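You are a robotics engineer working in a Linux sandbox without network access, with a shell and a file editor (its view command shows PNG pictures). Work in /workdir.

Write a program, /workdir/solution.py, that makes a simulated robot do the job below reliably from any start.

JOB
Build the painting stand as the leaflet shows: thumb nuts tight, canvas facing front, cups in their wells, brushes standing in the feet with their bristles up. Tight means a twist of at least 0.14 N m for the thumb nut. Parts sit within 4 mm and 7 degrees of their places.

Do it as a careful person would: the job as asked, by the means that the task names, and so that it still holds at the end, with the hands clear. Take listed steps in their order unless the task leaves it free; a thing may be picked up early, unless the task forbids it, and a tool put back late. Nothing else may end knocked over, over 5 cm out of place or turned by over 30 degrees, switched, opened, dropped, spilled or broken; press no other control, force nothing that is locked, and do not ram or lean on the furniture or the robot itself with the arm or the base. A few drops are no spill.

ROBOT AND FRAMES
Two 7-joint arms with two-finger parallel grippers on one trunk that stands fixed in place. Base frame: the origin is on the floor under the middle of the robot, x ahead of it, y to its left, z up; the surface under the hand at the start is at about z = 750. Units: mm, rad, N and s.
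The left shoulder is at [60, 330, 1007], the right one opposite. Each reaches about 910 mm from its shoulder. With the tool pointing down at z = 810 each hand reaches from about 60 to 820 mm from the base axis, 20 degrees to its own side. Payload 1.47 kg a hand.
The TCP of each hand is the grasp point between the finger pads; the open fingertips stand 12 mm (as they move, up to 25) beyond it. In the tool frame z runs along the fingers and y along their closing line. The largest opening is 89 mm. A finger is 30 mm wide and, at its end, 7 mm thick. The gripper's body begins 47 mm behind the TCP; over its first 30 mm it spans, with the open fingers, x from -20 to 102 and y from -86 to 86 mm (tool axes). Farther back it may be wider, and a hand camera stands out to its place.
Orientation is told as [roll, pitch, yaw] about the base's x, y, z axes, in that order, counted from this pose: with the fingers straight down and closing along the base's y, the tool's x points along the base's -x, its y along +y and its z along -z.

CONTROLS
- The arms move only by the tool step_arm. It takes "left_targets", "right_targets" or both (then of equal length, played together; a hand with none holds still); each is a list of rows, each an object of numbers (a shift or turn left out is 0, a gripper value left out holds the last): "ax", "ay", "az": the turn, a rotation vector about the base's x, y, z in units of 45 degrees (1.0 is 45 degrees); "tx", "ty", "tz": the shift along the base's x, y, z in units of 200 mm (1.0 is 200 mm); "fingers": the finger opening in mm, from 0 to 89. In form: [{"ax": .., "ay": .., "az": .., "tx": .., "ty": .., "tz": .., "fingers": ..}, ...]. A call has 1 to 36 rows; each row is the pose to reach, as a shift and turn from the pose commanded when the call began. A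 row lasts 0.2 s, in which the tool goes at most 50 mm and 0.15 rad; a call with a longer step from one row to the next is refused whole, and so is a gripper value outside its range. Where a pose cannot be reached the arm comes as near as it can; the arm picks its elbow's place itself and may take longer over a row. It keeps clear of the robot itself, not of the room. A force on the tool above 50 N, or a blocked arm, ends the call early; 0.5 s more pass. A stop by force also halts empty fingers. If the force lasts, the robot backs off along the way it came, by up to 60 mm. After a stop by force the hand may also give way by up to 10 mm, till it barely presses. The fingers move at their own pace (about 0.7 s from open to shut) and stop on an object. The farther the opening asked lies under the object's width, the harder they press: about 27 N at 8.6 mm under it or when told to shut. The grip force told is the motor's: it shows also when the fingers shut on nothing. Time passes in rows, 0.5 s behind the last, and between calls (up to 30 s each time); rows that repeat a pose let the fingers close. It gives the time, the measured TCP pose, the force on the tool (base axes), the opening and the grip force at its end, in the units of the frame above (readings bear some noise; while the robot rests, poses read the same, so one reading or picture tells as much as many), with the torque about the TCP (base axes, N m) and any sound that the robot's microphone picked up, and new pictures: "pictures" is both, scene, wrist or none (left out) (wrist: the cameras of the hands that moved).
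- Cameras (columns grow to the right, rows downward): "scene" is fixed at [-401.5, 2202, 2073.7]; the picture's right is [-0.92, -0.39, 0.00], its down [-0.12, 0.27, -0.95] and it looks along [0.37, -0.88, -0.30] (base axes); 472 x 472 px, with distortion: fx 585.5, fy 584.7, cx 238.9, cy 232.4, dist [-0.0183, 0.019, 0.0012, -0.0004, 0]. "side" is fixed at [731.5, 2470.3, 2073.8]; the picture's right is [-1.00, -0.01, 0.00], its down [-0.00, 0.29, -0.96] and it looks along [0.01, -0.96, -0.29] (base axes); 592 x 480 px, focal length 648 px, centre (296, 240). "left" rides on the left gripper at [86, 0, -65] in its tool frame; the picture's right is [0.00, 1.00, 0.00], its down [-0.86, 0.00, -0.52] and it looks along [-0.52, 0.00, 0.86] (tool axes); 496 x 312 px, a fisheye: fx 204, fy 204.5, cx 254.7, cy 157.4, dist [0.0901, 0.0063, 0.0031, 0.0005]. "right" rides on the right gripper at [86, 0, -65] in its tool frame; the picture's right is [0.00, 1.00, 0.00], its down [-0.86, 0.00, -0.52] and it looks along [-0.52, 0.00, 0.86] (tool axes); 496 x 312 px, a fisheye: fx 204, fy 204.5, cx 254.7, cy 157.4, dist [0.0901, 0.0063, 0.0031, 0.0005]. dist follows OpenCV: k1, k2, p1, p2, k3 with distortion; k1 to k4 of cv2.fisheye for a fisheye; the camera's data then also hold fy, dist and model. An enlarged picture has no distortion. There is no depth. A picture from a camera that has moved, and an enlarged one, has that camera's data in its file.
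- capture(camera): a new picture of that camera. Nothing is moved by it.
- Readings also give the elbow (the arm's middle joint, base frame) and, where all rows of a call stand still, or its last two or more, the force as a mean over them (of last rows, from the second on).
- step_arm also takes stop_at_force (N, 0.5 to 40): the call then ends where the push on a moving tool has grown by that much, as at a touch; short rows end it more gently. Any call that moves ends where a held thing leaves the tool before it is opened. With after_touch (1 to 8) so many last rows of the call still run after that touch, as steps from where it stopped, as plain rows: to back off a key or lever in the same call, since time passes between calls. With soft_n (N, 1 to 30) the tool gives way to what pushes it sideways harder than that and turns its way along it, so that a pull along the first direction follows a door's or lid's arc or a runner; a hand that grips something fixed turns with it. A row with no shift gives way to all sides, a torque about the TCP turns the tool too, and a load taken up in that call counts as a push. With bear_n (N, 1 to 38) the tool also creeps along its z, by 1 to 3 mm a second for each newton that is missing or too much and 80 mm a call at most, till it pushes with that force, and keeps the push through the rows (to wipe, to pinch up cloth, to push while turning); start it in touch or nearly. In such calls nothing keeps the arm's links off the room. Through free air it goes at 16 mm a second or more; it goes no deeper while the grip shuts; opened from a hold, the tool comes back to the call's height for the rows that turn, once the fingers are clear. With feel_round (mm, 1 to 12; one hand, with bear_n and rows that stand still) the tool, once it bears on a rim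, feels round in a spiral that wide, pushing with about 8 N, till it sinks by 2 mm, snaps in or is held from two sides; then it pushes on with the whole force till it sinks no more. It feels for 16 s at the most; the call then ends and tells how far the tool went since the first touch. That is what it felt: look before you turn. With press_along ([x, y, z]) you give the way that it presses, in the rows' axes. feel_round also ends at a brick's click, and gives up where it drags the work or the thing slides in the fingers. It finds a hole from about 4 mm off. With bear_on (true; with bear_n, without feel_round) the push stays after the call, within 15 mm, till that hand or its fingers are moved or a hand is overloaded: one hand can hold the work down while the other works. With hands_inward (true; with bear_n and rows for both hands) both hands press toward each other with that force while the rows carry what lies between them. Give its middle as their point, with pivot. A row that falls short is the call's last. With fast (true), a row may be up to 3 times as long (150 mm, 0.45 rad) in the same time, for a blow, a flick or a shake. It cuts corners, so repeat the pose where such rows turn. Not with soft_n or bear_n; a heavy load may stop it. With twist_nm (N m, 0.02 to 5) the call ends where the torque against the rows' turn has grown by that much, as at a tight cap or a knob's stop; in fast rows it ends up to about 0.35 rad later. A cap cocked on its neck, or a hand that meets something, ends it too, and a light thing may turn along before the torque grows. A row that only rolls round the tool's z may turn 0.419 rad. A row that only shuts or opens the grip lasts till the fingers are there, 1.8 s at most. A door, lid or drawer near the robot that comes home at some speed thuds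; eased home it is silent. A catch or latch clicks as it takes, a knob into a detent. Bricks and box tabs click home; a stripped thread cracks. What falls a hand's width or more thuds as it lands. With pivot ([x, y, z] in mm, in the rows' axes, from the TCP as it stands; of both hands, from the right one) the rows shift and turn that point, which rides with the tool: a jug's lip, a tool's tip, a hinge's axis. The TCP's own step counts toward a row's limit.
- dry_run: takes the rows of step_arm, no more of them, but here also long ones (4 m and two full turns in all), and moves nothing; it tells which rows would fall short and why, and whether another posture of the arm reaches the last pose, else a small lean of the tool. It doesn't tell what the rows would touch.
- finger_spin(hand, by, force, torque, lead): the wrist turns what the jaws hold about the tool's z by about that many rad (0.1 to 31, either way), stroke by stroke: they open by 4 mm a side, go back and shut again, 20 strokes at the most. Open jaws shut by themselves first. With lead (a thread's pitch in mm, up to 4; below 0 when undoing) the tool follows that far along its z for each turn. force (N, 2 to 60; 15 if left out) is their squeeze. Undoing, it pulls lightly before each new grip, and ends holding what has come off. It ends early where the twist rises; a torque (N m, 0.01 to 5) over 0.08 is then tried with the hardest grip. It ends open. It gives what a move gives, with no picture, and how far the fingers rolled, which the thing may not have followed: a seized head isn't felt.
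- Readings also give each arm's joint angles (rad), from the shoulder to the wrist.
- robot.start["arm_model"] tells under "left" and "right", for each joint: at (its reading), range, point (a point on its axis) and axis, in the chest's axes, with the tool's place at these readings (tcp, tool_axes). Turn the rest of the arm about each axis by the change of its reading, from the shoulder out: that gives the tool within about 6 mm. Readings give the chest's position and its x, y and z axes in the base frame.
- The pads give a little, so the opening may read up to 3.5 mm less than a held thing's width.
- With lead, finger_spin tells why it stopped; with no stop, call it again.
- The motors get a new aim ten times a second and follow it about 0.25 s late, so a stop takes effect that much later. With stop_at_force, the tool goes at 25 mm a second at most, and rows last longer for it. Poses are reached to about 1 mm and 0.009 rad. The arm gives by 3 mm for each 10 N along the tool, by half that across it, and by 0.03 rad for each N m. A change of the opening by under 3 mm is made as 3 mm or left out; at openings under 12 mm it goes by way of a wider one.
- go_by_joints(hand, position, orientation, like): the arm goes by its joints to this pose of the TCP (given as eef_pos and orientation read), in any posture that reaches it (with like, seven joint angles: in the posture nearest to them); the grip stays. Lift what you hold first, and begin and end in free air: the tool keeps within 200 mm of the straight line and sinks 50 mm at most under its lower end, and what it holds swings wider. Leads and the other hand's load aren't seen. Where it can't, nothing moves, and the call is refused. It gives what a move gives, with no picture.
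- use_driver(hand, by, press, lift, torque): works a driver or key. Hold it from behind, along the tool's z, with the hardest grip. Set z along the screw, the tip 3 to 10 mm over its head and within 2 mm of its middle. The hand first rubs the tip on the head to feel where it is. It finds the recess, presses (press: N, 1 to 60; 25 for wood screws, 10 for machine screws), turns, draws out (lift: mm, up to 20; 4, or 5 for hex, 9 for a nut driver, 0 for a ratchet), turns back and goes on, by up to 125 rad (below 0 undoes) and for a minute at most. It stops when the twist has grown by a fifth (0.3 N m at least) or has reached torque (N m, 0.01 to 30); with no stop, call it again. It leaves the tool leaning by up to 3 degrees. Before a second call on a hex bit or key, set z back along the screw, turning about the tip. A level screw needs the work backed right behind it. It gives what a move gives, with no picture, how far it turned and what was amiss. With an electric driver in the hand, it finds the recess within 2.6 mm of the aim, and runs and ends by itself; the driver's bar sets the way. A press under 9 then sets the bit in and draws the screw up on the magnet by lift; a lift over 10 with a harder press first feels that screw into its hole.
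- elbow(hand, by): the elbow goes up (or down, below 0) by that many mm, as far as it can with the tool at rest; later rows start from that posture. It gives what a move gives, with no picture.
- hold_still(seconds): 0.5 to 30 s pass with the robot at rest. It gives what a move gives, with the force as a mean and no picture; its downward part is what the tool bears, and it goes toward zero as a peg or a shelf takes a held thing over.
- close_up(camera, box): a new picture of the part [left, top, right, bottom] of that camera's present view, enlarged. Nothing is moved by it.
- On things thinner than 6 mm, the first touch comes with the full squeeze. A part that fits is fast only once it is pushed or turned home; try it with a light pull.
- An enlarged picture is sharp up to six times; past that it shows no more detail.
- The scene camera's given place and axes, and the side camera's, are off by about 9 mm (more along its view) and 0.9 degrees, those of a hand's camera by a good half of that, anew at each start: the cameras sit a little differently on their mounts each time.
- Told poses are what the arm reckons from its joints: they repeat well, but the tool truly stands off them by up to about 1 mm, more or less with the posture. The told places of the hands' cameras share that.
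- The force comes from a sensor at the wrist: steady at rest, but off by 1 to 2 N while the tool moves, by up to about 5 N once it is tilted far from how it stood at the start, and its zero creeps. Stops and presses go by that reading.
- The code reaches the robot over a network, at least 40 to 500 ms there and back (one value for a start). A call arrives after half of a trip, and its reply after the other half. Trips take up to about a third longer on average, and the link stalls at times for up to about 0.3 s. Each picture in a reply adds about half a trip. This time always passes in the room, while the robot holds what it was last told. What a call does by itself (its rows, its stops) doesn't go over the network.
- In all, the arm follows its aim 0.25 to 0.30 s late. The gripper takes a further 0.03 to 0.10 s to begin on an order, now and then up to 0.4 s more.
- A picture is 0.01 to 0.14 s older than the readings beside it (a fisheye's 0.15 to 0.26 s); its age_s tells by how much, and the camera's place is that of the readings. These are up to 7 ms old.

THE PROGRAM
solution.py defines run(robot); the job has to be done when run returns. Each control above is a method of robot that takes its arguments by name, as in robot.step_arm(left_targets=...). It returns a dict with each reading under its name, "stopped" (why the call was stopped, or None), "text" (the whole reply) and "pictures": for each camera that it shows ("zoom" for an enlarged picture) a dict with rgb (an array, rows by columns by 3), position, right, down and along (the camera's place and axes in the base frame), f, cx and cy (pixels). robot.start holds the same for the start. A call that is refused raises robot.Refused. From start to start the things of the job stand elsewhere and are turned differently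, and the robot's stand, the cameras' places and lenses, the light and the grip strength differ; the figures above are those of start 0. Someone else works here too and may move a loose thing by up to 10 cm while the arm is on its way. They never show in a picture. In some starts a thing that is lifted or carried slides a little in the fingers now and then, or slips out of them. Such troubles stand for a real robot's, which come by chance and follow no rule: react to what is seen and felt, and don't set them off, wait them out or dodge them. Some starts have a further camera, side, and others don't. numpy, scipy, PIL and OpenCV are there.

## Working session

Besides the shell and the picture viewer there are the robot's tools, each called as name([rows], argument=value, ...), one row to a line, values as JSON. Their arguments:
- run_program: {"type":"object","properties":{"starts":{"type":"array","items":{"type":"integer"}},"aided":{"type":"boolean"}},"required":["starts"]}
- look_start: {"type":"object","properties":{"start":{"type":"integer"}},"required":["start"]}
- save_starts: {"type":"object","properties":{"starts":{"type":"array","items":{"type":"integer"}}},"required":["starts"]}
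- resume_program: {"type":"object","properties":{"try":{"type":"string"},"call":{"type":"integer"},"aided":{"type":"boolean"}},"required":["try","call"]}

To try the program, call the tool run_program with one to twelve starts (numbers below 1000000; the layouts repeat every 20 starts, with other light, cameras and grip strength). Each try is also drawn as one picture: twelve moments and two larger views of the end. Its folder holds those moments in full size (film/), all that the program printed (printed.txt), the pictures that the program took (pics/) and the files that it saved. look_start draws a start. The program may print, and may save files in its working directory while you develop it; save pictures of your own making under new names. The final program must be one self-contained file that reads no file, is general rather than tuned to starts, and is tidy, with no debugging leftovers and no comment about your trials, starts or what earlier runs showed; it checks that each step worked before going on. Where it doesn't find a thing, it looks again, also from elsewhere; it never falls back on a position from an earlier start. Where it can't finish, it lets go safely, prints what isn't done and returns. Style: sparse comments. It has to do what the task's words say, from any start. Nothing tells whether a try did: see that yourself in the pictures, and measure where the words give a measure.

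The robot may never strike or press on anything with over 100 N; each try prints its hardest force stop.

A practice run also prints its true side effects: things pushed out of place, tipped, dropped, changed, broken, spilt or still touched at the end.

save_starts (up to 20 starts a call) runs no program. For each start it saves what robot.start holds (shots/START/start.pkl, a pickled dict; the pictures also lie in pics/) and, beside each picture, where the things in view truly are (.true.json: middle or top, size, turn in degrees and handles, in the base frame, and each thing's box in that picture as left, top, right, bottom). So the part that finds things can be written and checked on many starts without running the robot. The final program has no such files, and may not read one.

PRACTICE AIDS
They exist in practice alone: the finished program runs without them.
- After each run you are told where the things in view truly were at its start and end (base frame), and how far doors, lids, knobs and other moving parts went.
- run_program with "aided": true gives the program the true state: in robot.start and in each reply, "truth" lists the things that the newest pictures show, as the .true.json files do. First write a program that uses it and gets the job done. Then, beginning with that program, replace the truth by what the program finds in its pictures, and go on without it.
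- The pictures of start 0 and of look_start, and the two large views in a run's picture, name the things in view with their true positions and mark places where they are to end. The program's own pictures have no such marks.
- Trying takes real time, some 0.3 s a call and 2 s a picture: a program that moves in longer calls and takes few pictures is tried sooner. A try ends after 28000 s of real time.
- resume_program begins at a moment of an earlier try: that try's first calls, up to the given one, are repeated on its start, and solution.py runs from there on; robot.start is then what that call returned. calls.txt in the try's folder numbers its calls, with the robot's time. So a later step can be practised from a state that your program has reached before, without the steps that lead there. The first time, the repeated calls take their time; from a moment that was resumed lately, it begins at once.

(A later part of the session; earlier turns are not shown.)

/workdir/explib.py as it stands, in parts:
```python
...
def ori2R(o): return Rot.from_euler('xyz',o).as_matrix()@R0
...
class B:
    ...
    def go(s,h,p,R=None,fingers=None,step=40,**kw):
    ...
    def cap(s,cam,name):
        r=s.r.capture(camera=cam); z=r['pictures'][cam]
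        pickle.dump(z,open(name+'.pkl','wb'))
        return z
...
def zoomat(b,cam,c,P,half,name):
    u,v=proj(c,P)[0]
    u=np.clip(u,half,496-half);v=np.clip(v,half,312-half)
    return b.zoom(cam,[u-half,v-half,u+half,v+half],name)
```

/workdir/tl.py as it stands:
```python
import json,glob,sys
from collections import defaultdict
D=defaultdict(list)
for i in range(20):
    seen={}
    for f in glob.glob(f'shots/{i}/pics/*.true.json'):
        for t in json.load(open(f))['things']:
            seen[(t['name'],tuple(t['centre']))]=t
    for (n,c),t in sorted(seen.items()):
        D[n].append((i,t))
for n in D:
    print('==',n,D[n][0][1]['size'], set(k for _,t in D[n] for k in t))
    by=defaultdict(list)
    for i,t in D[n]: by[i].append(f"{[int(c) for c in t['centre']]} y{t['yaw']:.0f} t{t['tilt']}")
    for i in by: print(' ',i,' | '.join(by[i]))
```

View /workdir/v/a.png

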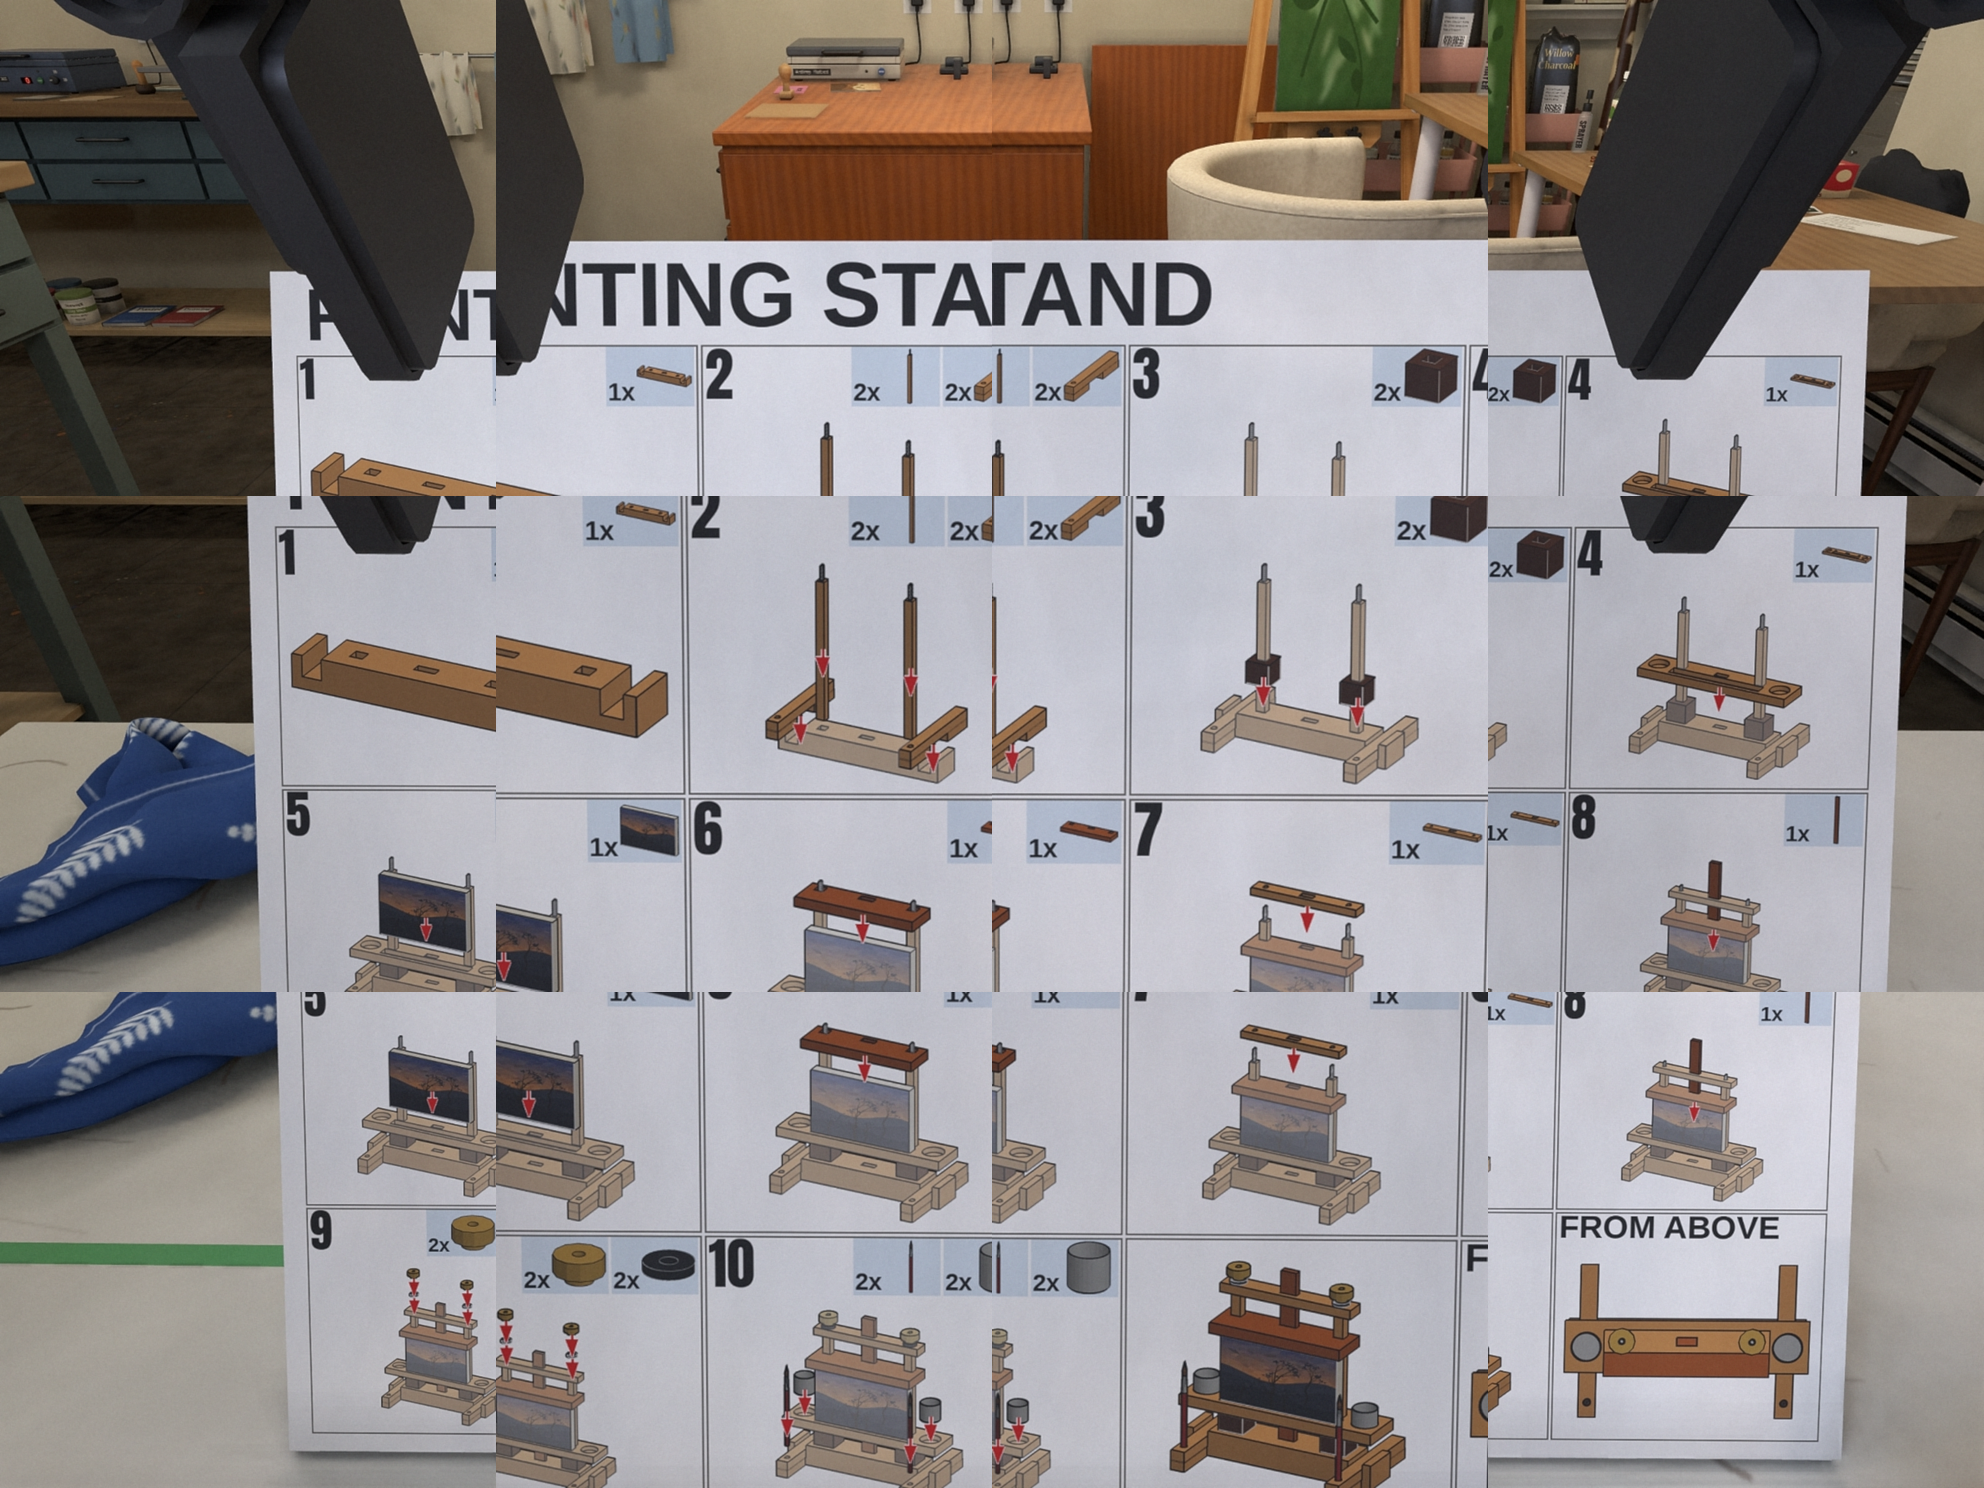

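View /workdir/v/b.png

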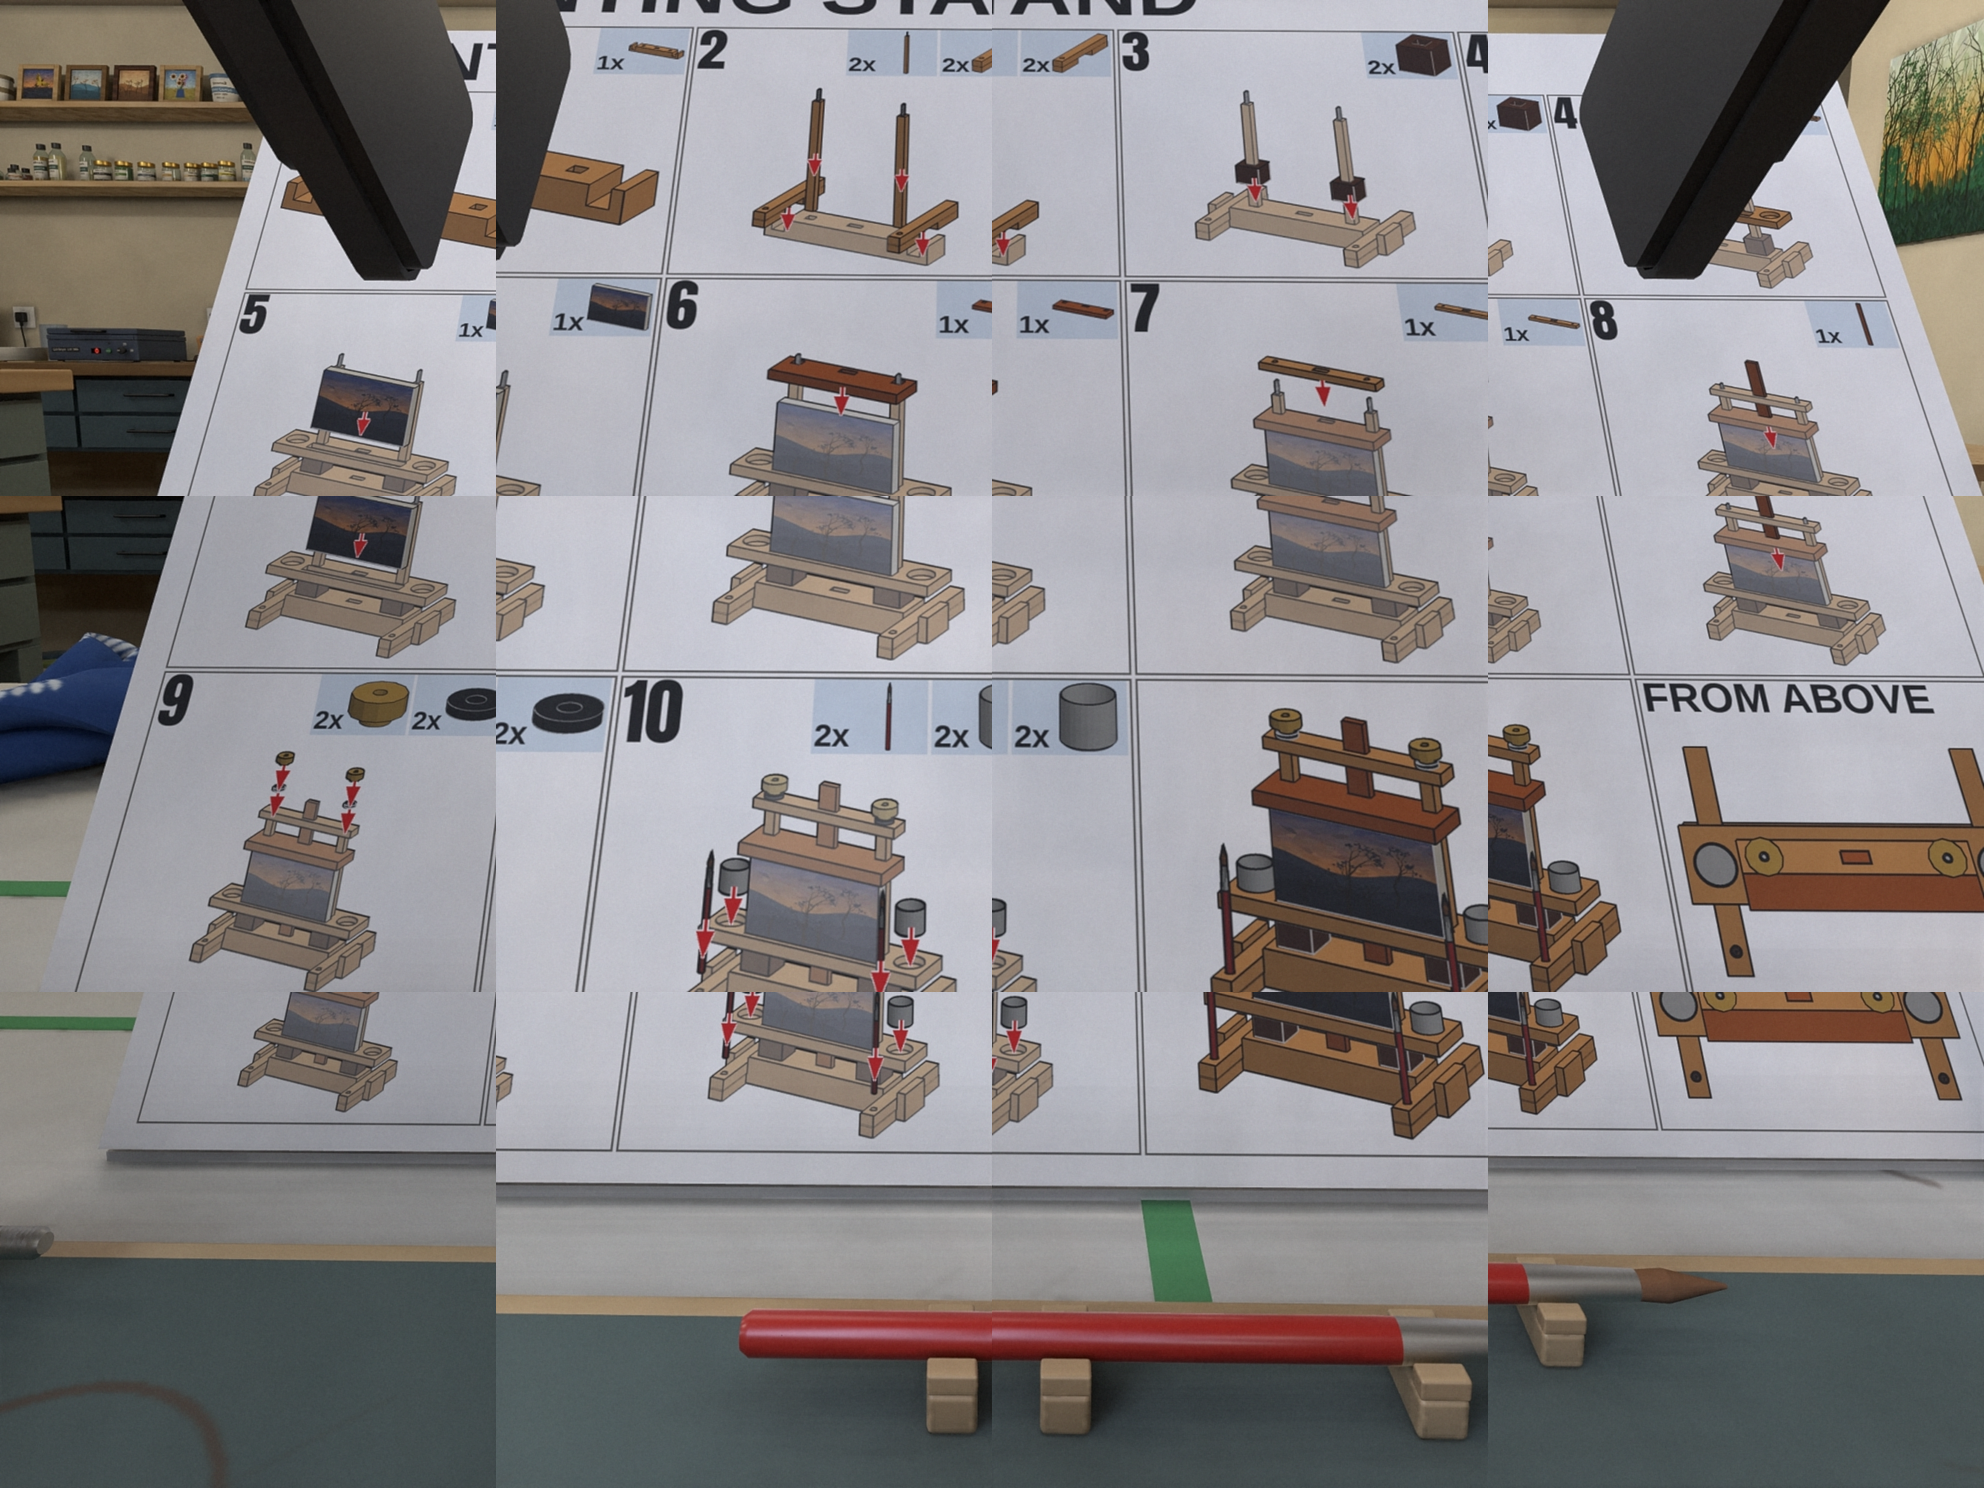

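```bash
cd /workdir
cat explib.py > solution.py; cat >> solution.py <<'E'
def camgo(b,h,C,pitch=0.546,yaw=0,roll=0):
    R=ori2R([roll,pitch,yaw])
    b.go(h,np.array(C)-R@np.array([86,0,-65.]),R)
    b.r.hold_still(seconds=0.5)
def run(robot):
    b=B(robot)
    def shots(h,name,pts,half=45):
        c=b.cap(h,name)
        for i,P in enumerate(pts): zoomat(b,h,c,np.array(P,float),half,f'{name}_{i}')
    b.go('right',[350,-350,1100])
    camgo(b,'left',[530,20,1010]); shots('left','beamT',[[530,-70,798],[530,20,798],[530,110,798],[638,-10,772],[638,50,772],[420,-10,772],[420,50,772]])
    camgo(b,'left',[380,20,920],pitch=-0.2); shots('left','beamF',[[530,-70,780],[530,20,780],[530,110,780]])
    camgo(b,'left',[492,315,1000]); shots('left','ledgeT',[[492,230,776],[492,315,776],[492,400,776],[600,230,776],[600,400,776],[368,200,770],[368,290,770],[420,450,770]])
    camgo(b,'left',[380,315,900],pitch=-0.2); shots('left','ledgeF',[[492,230,776],[492,315,776],[492,400,776],[600,230,776],[600,400,776],[420,450,770]])
    b.go('left',[400,300,1100],ori2R([0,0,0]))
    camgo(b,'right',[500,-230,1010]); shots('right','feetT',[[490,-280,788],[490,-180,788],[574,-280,776],[574,-180,776],[420,-180,772],[420,-270,772],[486,-401,790],[570,-365,790]])
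    camgo(b,'right',[330,-230,860],pitch=-0.3); shots('right','feetF',[[469,-280,775],[469,-180,775],[420,-155,770],[420,-265,770],[638,-230,812],[356,-364,766],[550,-365,776]])
    b.go('right',[400,-230,1050],ori2R([0,0,0]))
E
```

```text
(no output)
```

run_program(starts=[0])

```text
start 0: the program ran to its end; ended at 68 s after 60 calls; force stops 0; side effects: none; picture: runs/004_start0/film.png
truly, at the start (base frame, mm): upright post middle [642.0, 309.0, 775.0], turned -99.0 degrees; canvas ledge middle [492.0, 315.0, 769.0], turned -90.0 degrees; canvas clamp middle [574.0, -230.0, 769.0], turned -90.0 degrees; head rail middle [368.0, 247.0, 763.0], turned 100.0 degrees; oil dipper cup middle [620.0, -365.0, 776.0], turned -90.0 degrees; middle mast middle [561.0, 310.0, 773.0], turned 0.0 degrees; cross foot middle [517.0, -230.0, 775.0], turned 0.0 degrees; height block middle [486.0, -401.0, 777.0], turned 12.0 degrees; short detail brush middle [638.0, 20.0, 772.0], turned 180.0 degrees; thick washer middle [420.0, -155.0, 771.0], turned -90.0 degrees; cross foot middle [469.0, -230.0, 775.0], turned 0.0 degrees; upright post middle [602.0, 309.0, 775.0], turned -99.0 degrees; height block middle [356.0, -364.0, 766.0], turned -101.0 degrees; thick washer middle [420.0, -210.0, 771.0], turned -90.0 degrees; small landscape canvas middle [638.0, -230.0, 812.0], turned -90.0 degrees; oil dipper cup middle [550.0, -365.0, 776.0], turned -90.0 degrees
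truly, at the end (base frame, mm): upright post middle [642.0, 309.0, 775.0], turned -99.0 degrees; canvas ledge middle [492.0, 315.0, 769.0], turned -90.0 degrees; canvas clamp middle [574.0, -230.0, 769.0], turned -90.0 degrees; head rail middle [368.0, 247.0, 763.0], turned 100.0 degrees; oil dipper cup middle [620.0, -365.0, 776.0], turned -90.0 degrees; middle mast middle [561.0, 310.0, 773.0], turned 0.0 degrees; cross foot middle [517.0, -230.0, 775.0], turned 0.0 degrees; height block middle [486.0, -401.0, 777.0], turned 12.0 degrees; short detail brush middle [638.0, 20.0, 772.0], turned 180.0 degrees; thick washer middle [420.0, -155.0, 771.0], turned -90.0 degrees; cross foot middle [469.0, -230.0, 775.0], turned 0.0 degrees; upright post middle [602.0, 309.0, 775.0], turned -99.0 degrees; height block middle [356.0, -364.0, 766.0], turned -101.0 degrees; thick washer middle [420.0, -210.0, 771.0], turned -90.0 degrees; small landscape canvas middle [638.0, -230.0, 812.0], turned -90.0 degrees; oil dipper cup middle [550.0, -365.0, 776.0], turned -90.0 degrees
```

```bash
cd /workdir; cat > mont.py <<'E'
import pickle,sys,glob,numpy as np,cv2,re
from PIL import Image
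def mont(ims,cols,out,flip=False,sc=1.0):
    h=max(i.shape[0] for i in ims);w=max(i.shape[1] for i in ims)
    rows=(len(ims)+cols-1)//cols
    M=np.zeros((rows*h,cols*w,3),np.uint8)
    for k,i in enumerate(ims):
        if flip:i=i[::-1,::-1]
        M[k//cols*h:k//cols*h+i.shape[0],k%cols*w:k%cols*w+i.shape[1]]=i
    if sc!=1: M=cv2.resize(M,None,fx=sc,fy=sc,interpolation=cv2.INTER_AREA if sc<1 else cv2.INTER_CUBIC)
    Image.fromarray(M).save(out)
def nat(s): return [int(t) if t.isdigit() else t for t in re.split(r'(\d+)',s)]
def load(f): return pickle.load(open(f,'rb'))['rgb'] if f.endswith('pkl') else np.array(Image.open(f).convert('RGB'))
if __name__=='__main__':
    out,cols,flip,sc=sys.argv[1],int(sys.argv[2]),int(sys.argv[3]),float(sys.argv[4])
    fs=[f for a in sys.argv[5:] for f in sorted(glob.glob(a),key=nat)]
    mont([load(f) for f in fs],cols,out,flip,sc)
E
d=runs/004_start0; python3 mont.py v/a.png 4 1 0.85 "$d/beamT*" "$d/beamF*"; python3 mont.py v/b.png 4 1 0.8 "$d/ledgeT_*" "$d/ledgeF*" ; python3 mont.py v/c.png 4 1 0.8 "$d/feetT_*" "$d/feetF*"
```

```text
(no output)
```

View /workdir/v/a.png

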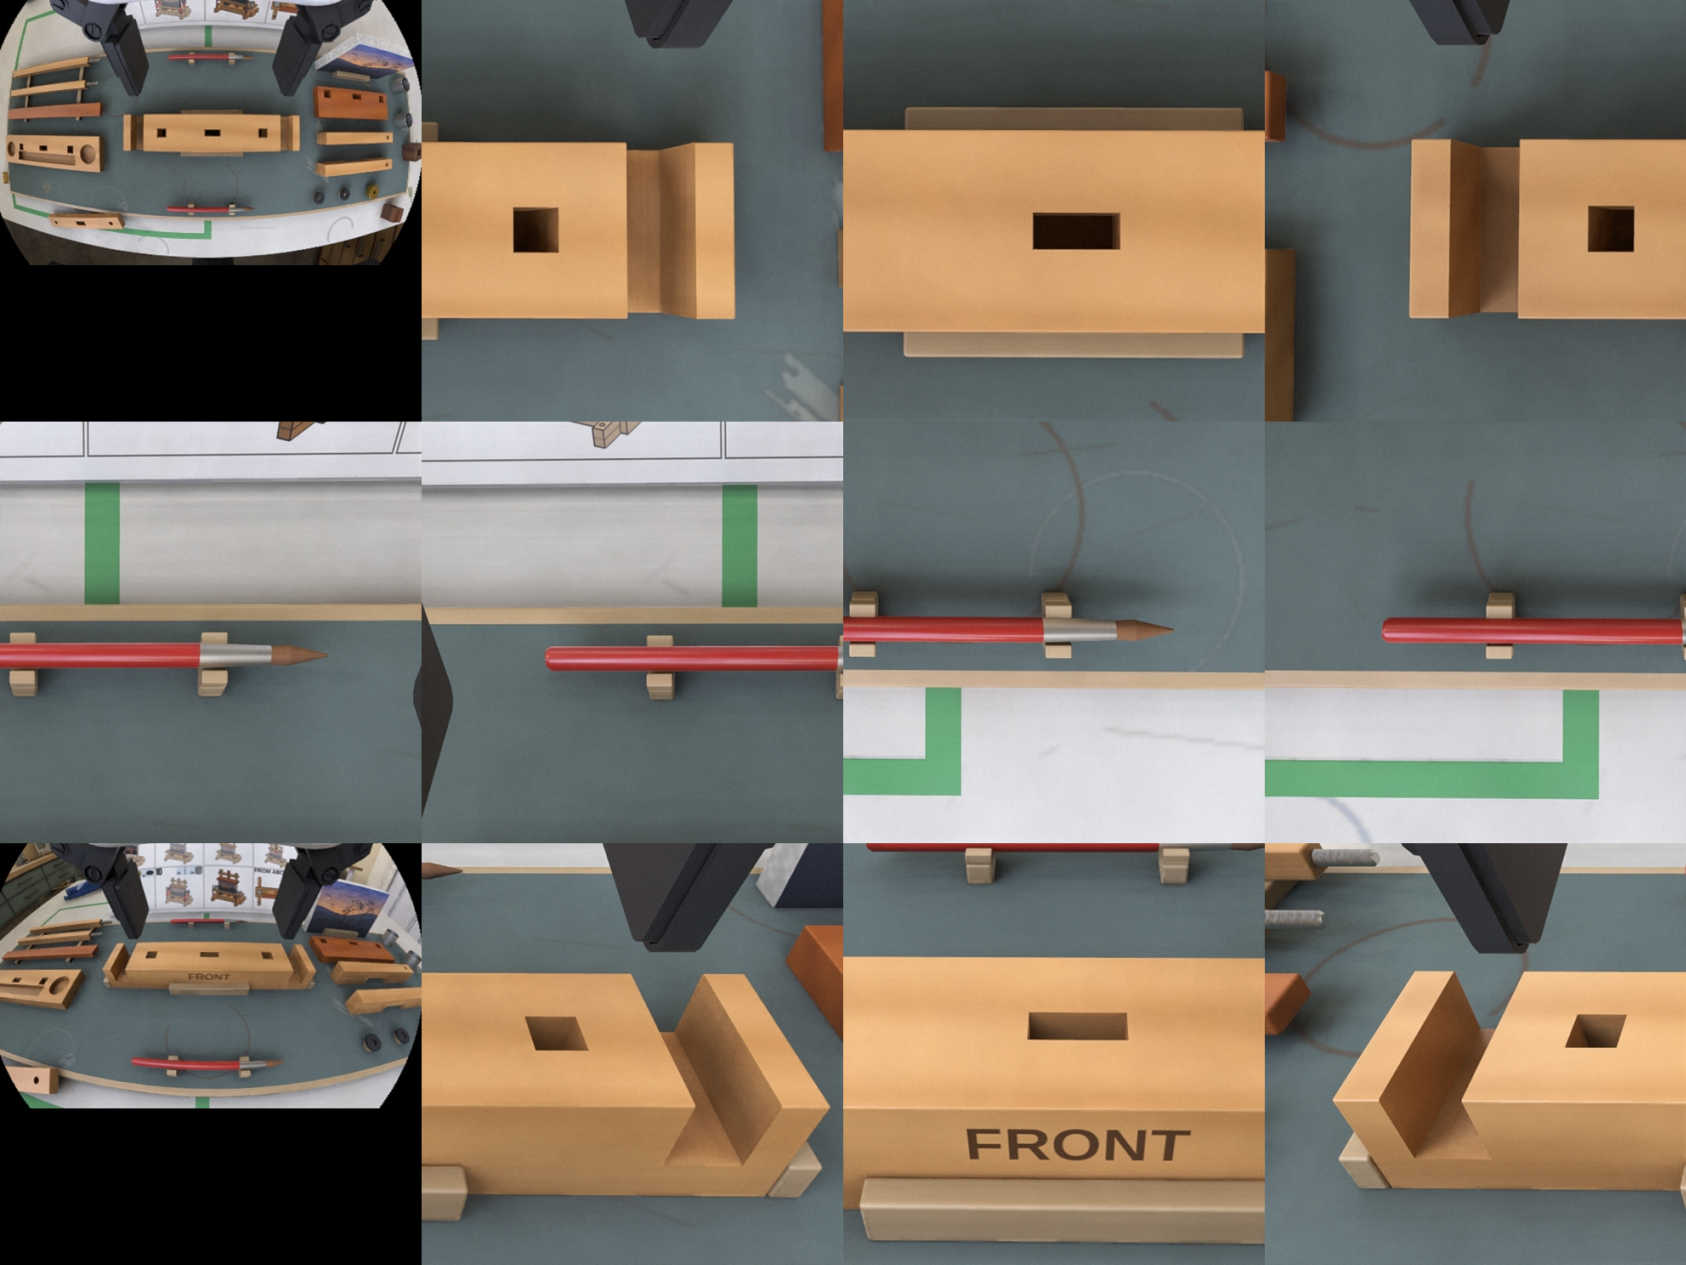

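View /workdir/v/b.png

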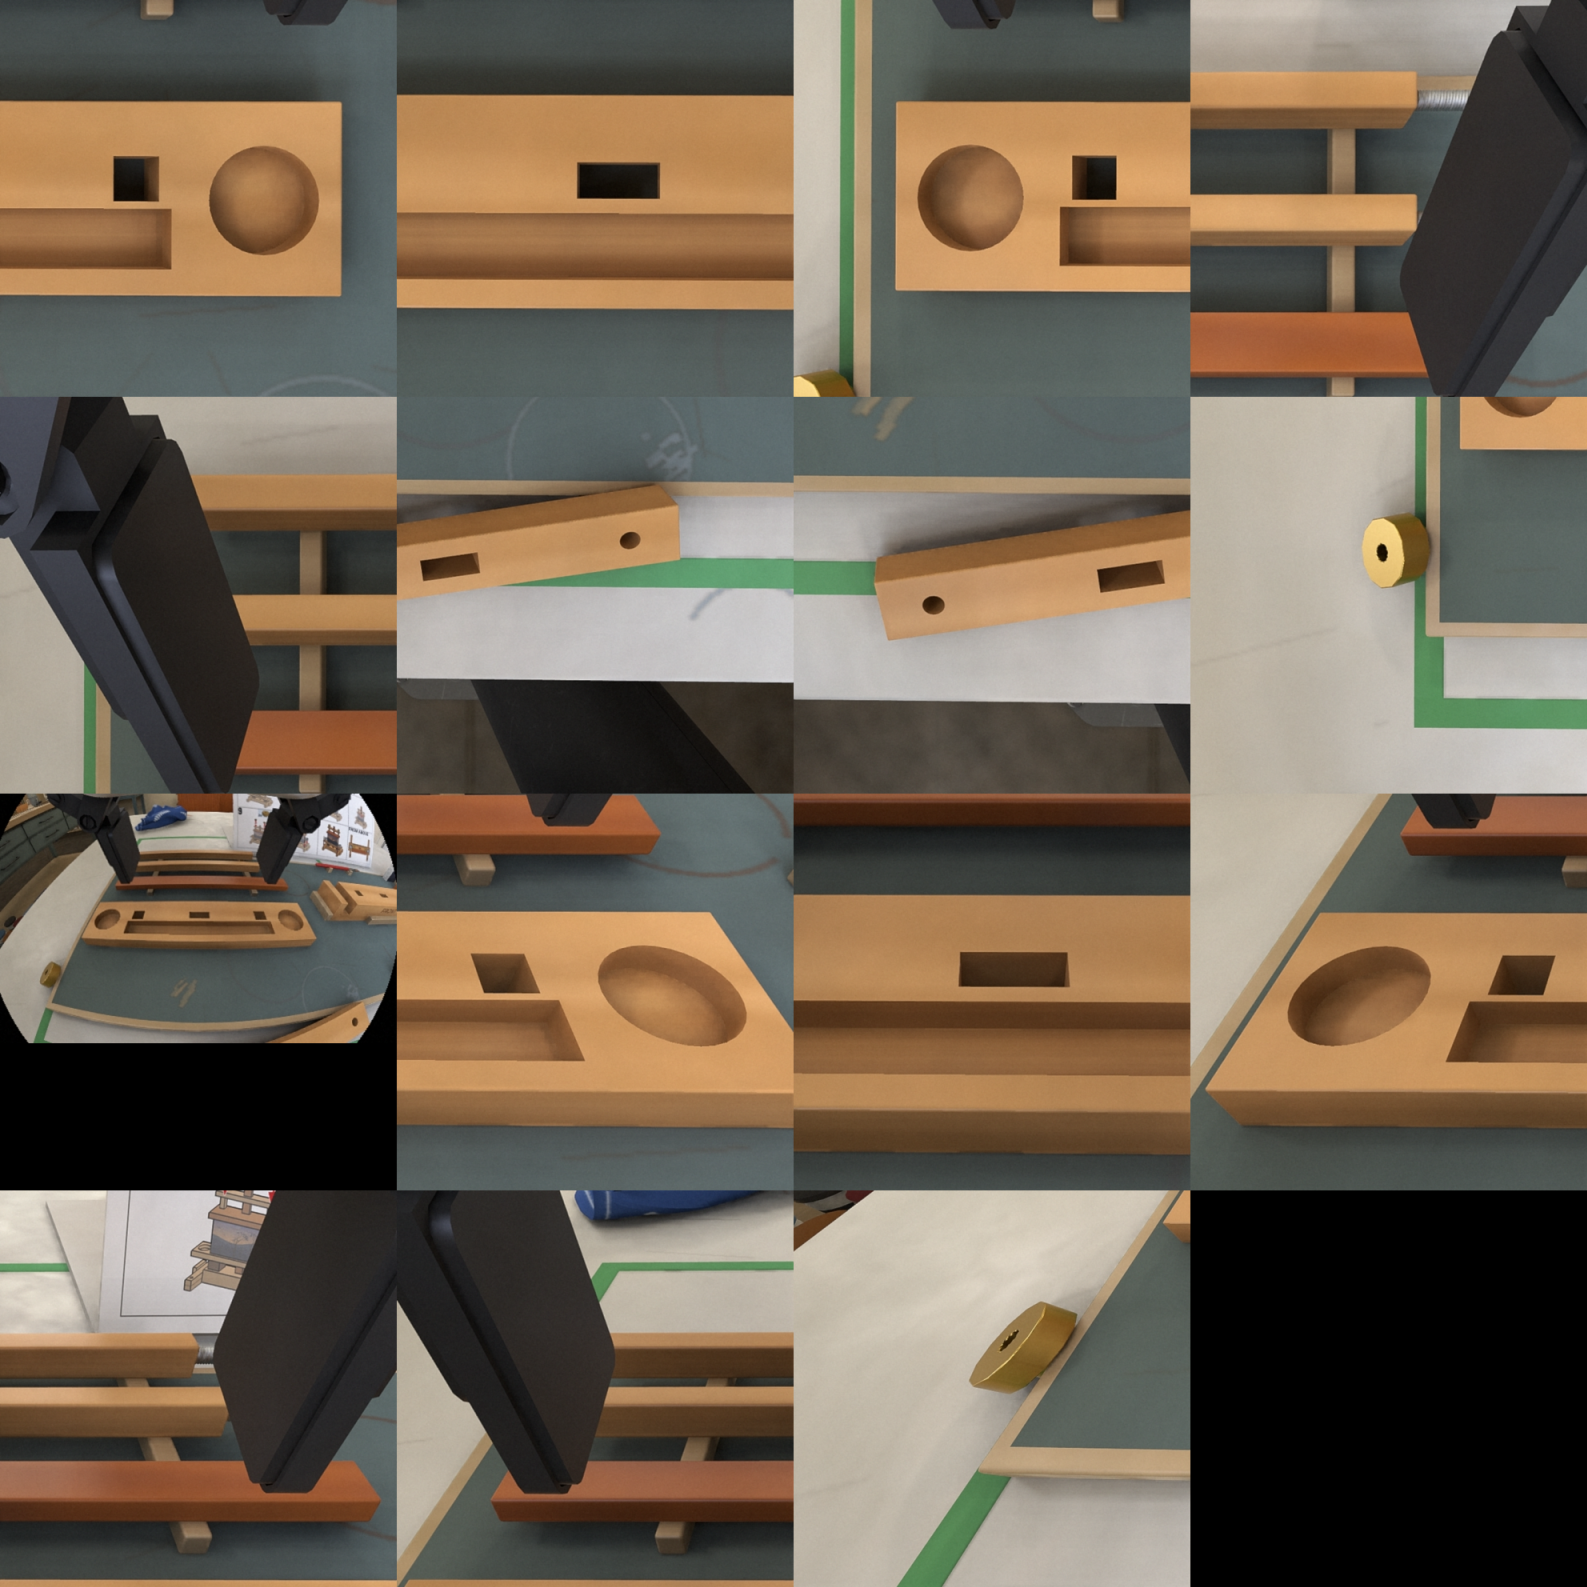

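View /workdir/v/c.png

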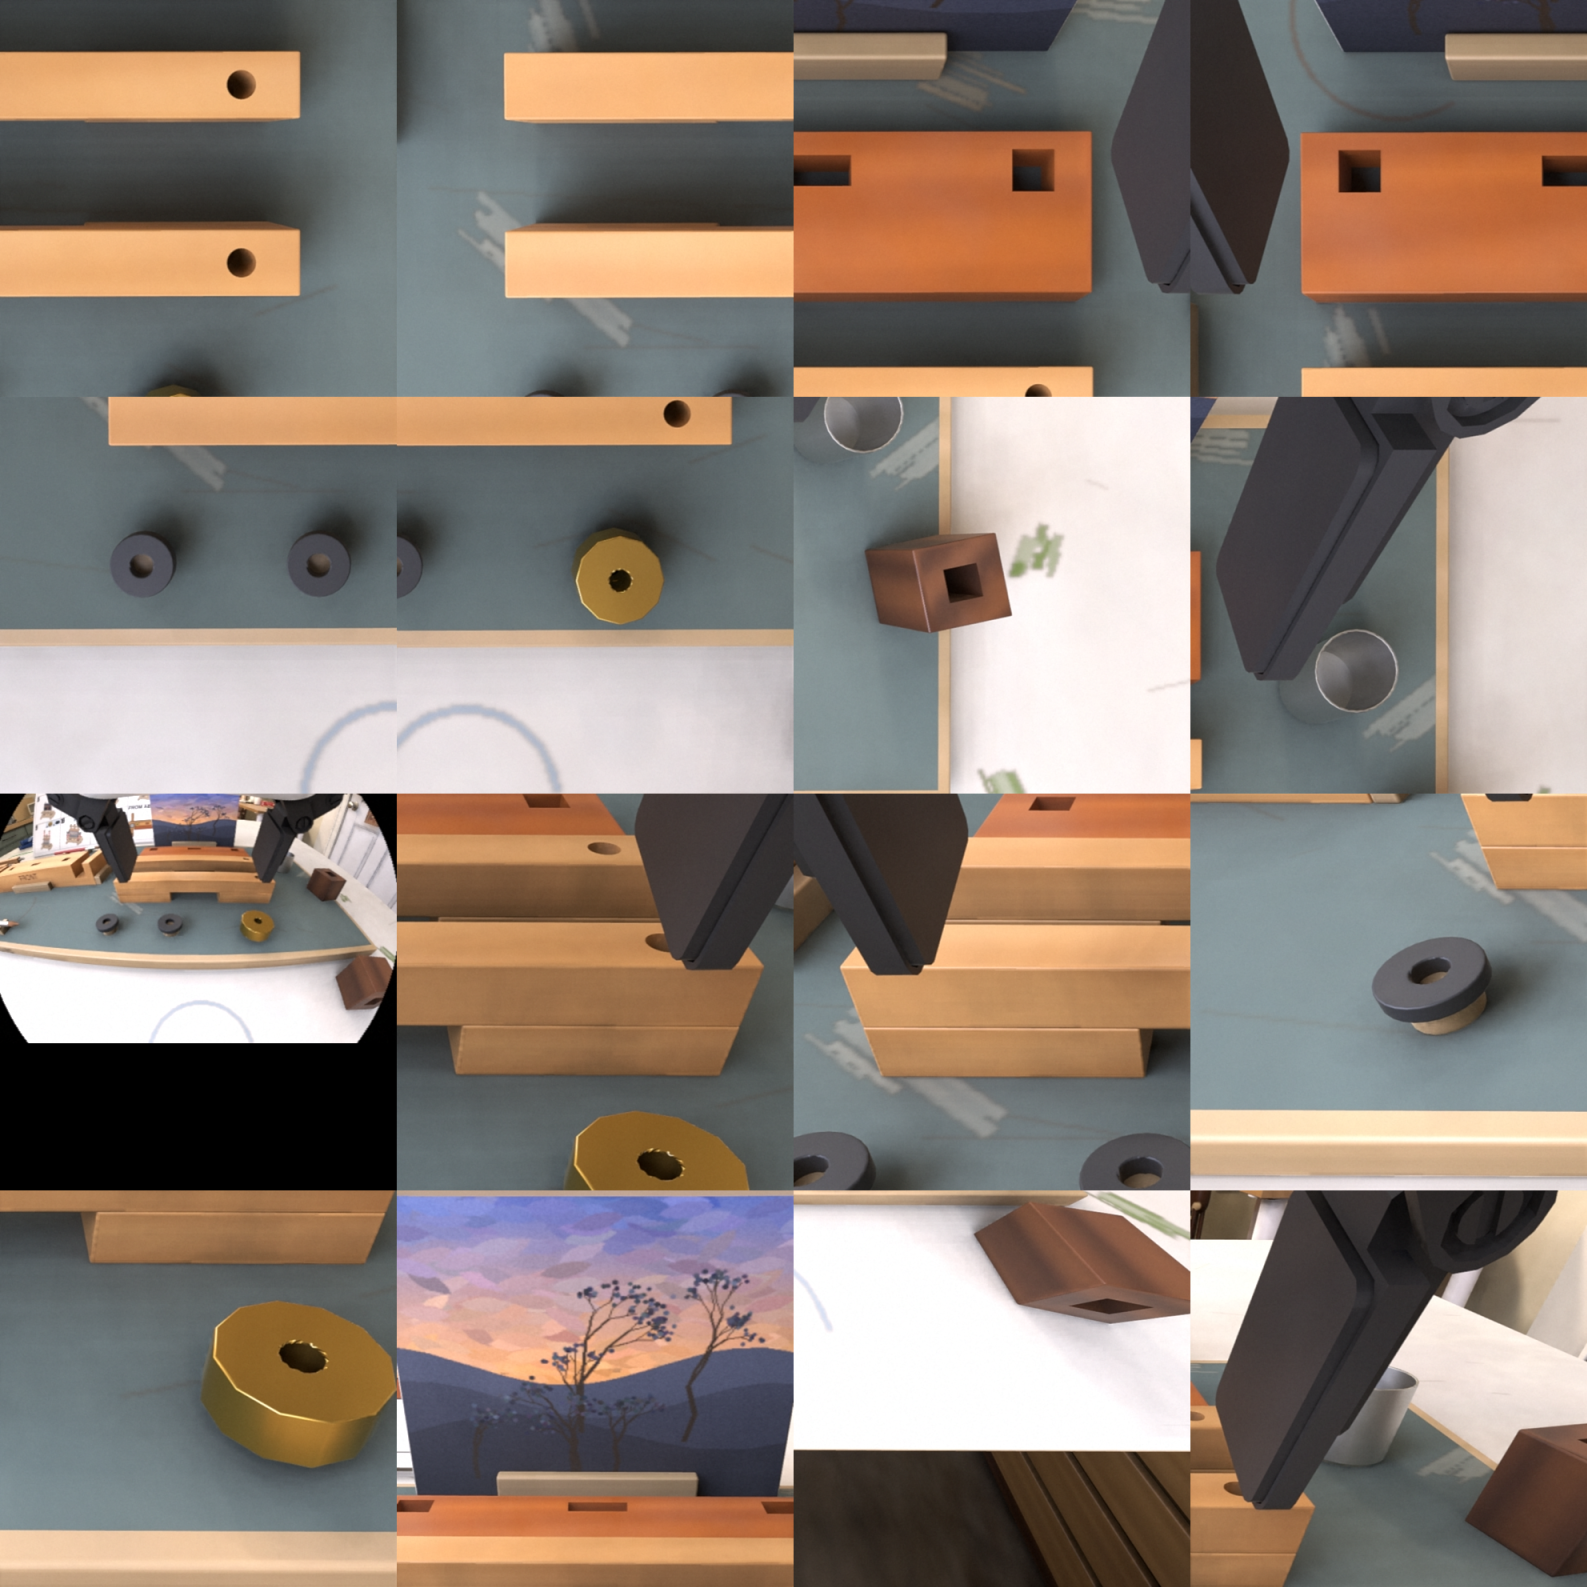

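```bash
cd /workdir
cat explib.py > solution.py; cat >> solution.py <<'E'
import time
def run(robot):
    b=B(robot)
    t0=time.time()
    # right camera looks along +y at left hand
    Rr=Rot.from_euler('x',np.pi/2-0.546).as_matrix()@ori2R([0,0,np.pi/2])
    b.go('left',[420,200,1000],ori2R([0,0,0]))
    b.go('right',np.array([420,-230,1100])-Rr@np.array([86,0,-65.]),Rr)
    log=[]
    for k,(yaw,w) in enumerate([(0,89),(0,12),(-np.pi/2,12),(-np.pi/2,50),(-np.pi/2,89),(np.pi/2,30)]):
        if k==5: b.go('left',[420,200,1000],ori2R([0,0,0]))
        b.go('left',[420,200,1000],ori2R([0,0,yaw]),fingers=w)
        r=robot.hold_still(seconds=1.0); b.last=r
        c=b.cap('right',f'h{k}')
        zoomat(b,'right',c,np.array([420,200,1060.]),65,f'h{k}_0')
        zoomat(b,'right',c,np.array([380,200,1200.]),110,f'h{k}_1')
        b.cap('left',f'own{k}')
        log.append({k:v for k,v in r.items() if k!='pictures'})
    pickle.dump(log,open('log.pkl','wb'))
    print('real',time.time()-t0)
    b.go('left',[420,200,1000],ori2R([0,0,0]))
    cum=0
    for d in [0,0,0.2,0.2,0.2,0.2,0.2,-0.2,-0.2,-0.2,-0.2,-0.2,1,-1,0.5,-0.5,5,-5]:
        cum+=d
        r=robot.step_arm(left_targets=[{'tx':d/200,'ty':d/200}])
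        r2=robot.hold_still(seconds=0.5)
        print(round(cum,1),r['left_eef_pos'],r2['left_eef_pos'],r2['left_orientation'],r2['left_wrist_force'],r2['clock'])
    print('real',time.time()-t0)
    print(robot.dry_run(left_targets=[{'tx':1},{'tx':3,'az':3}]))
E
```

```text
(no output)
```

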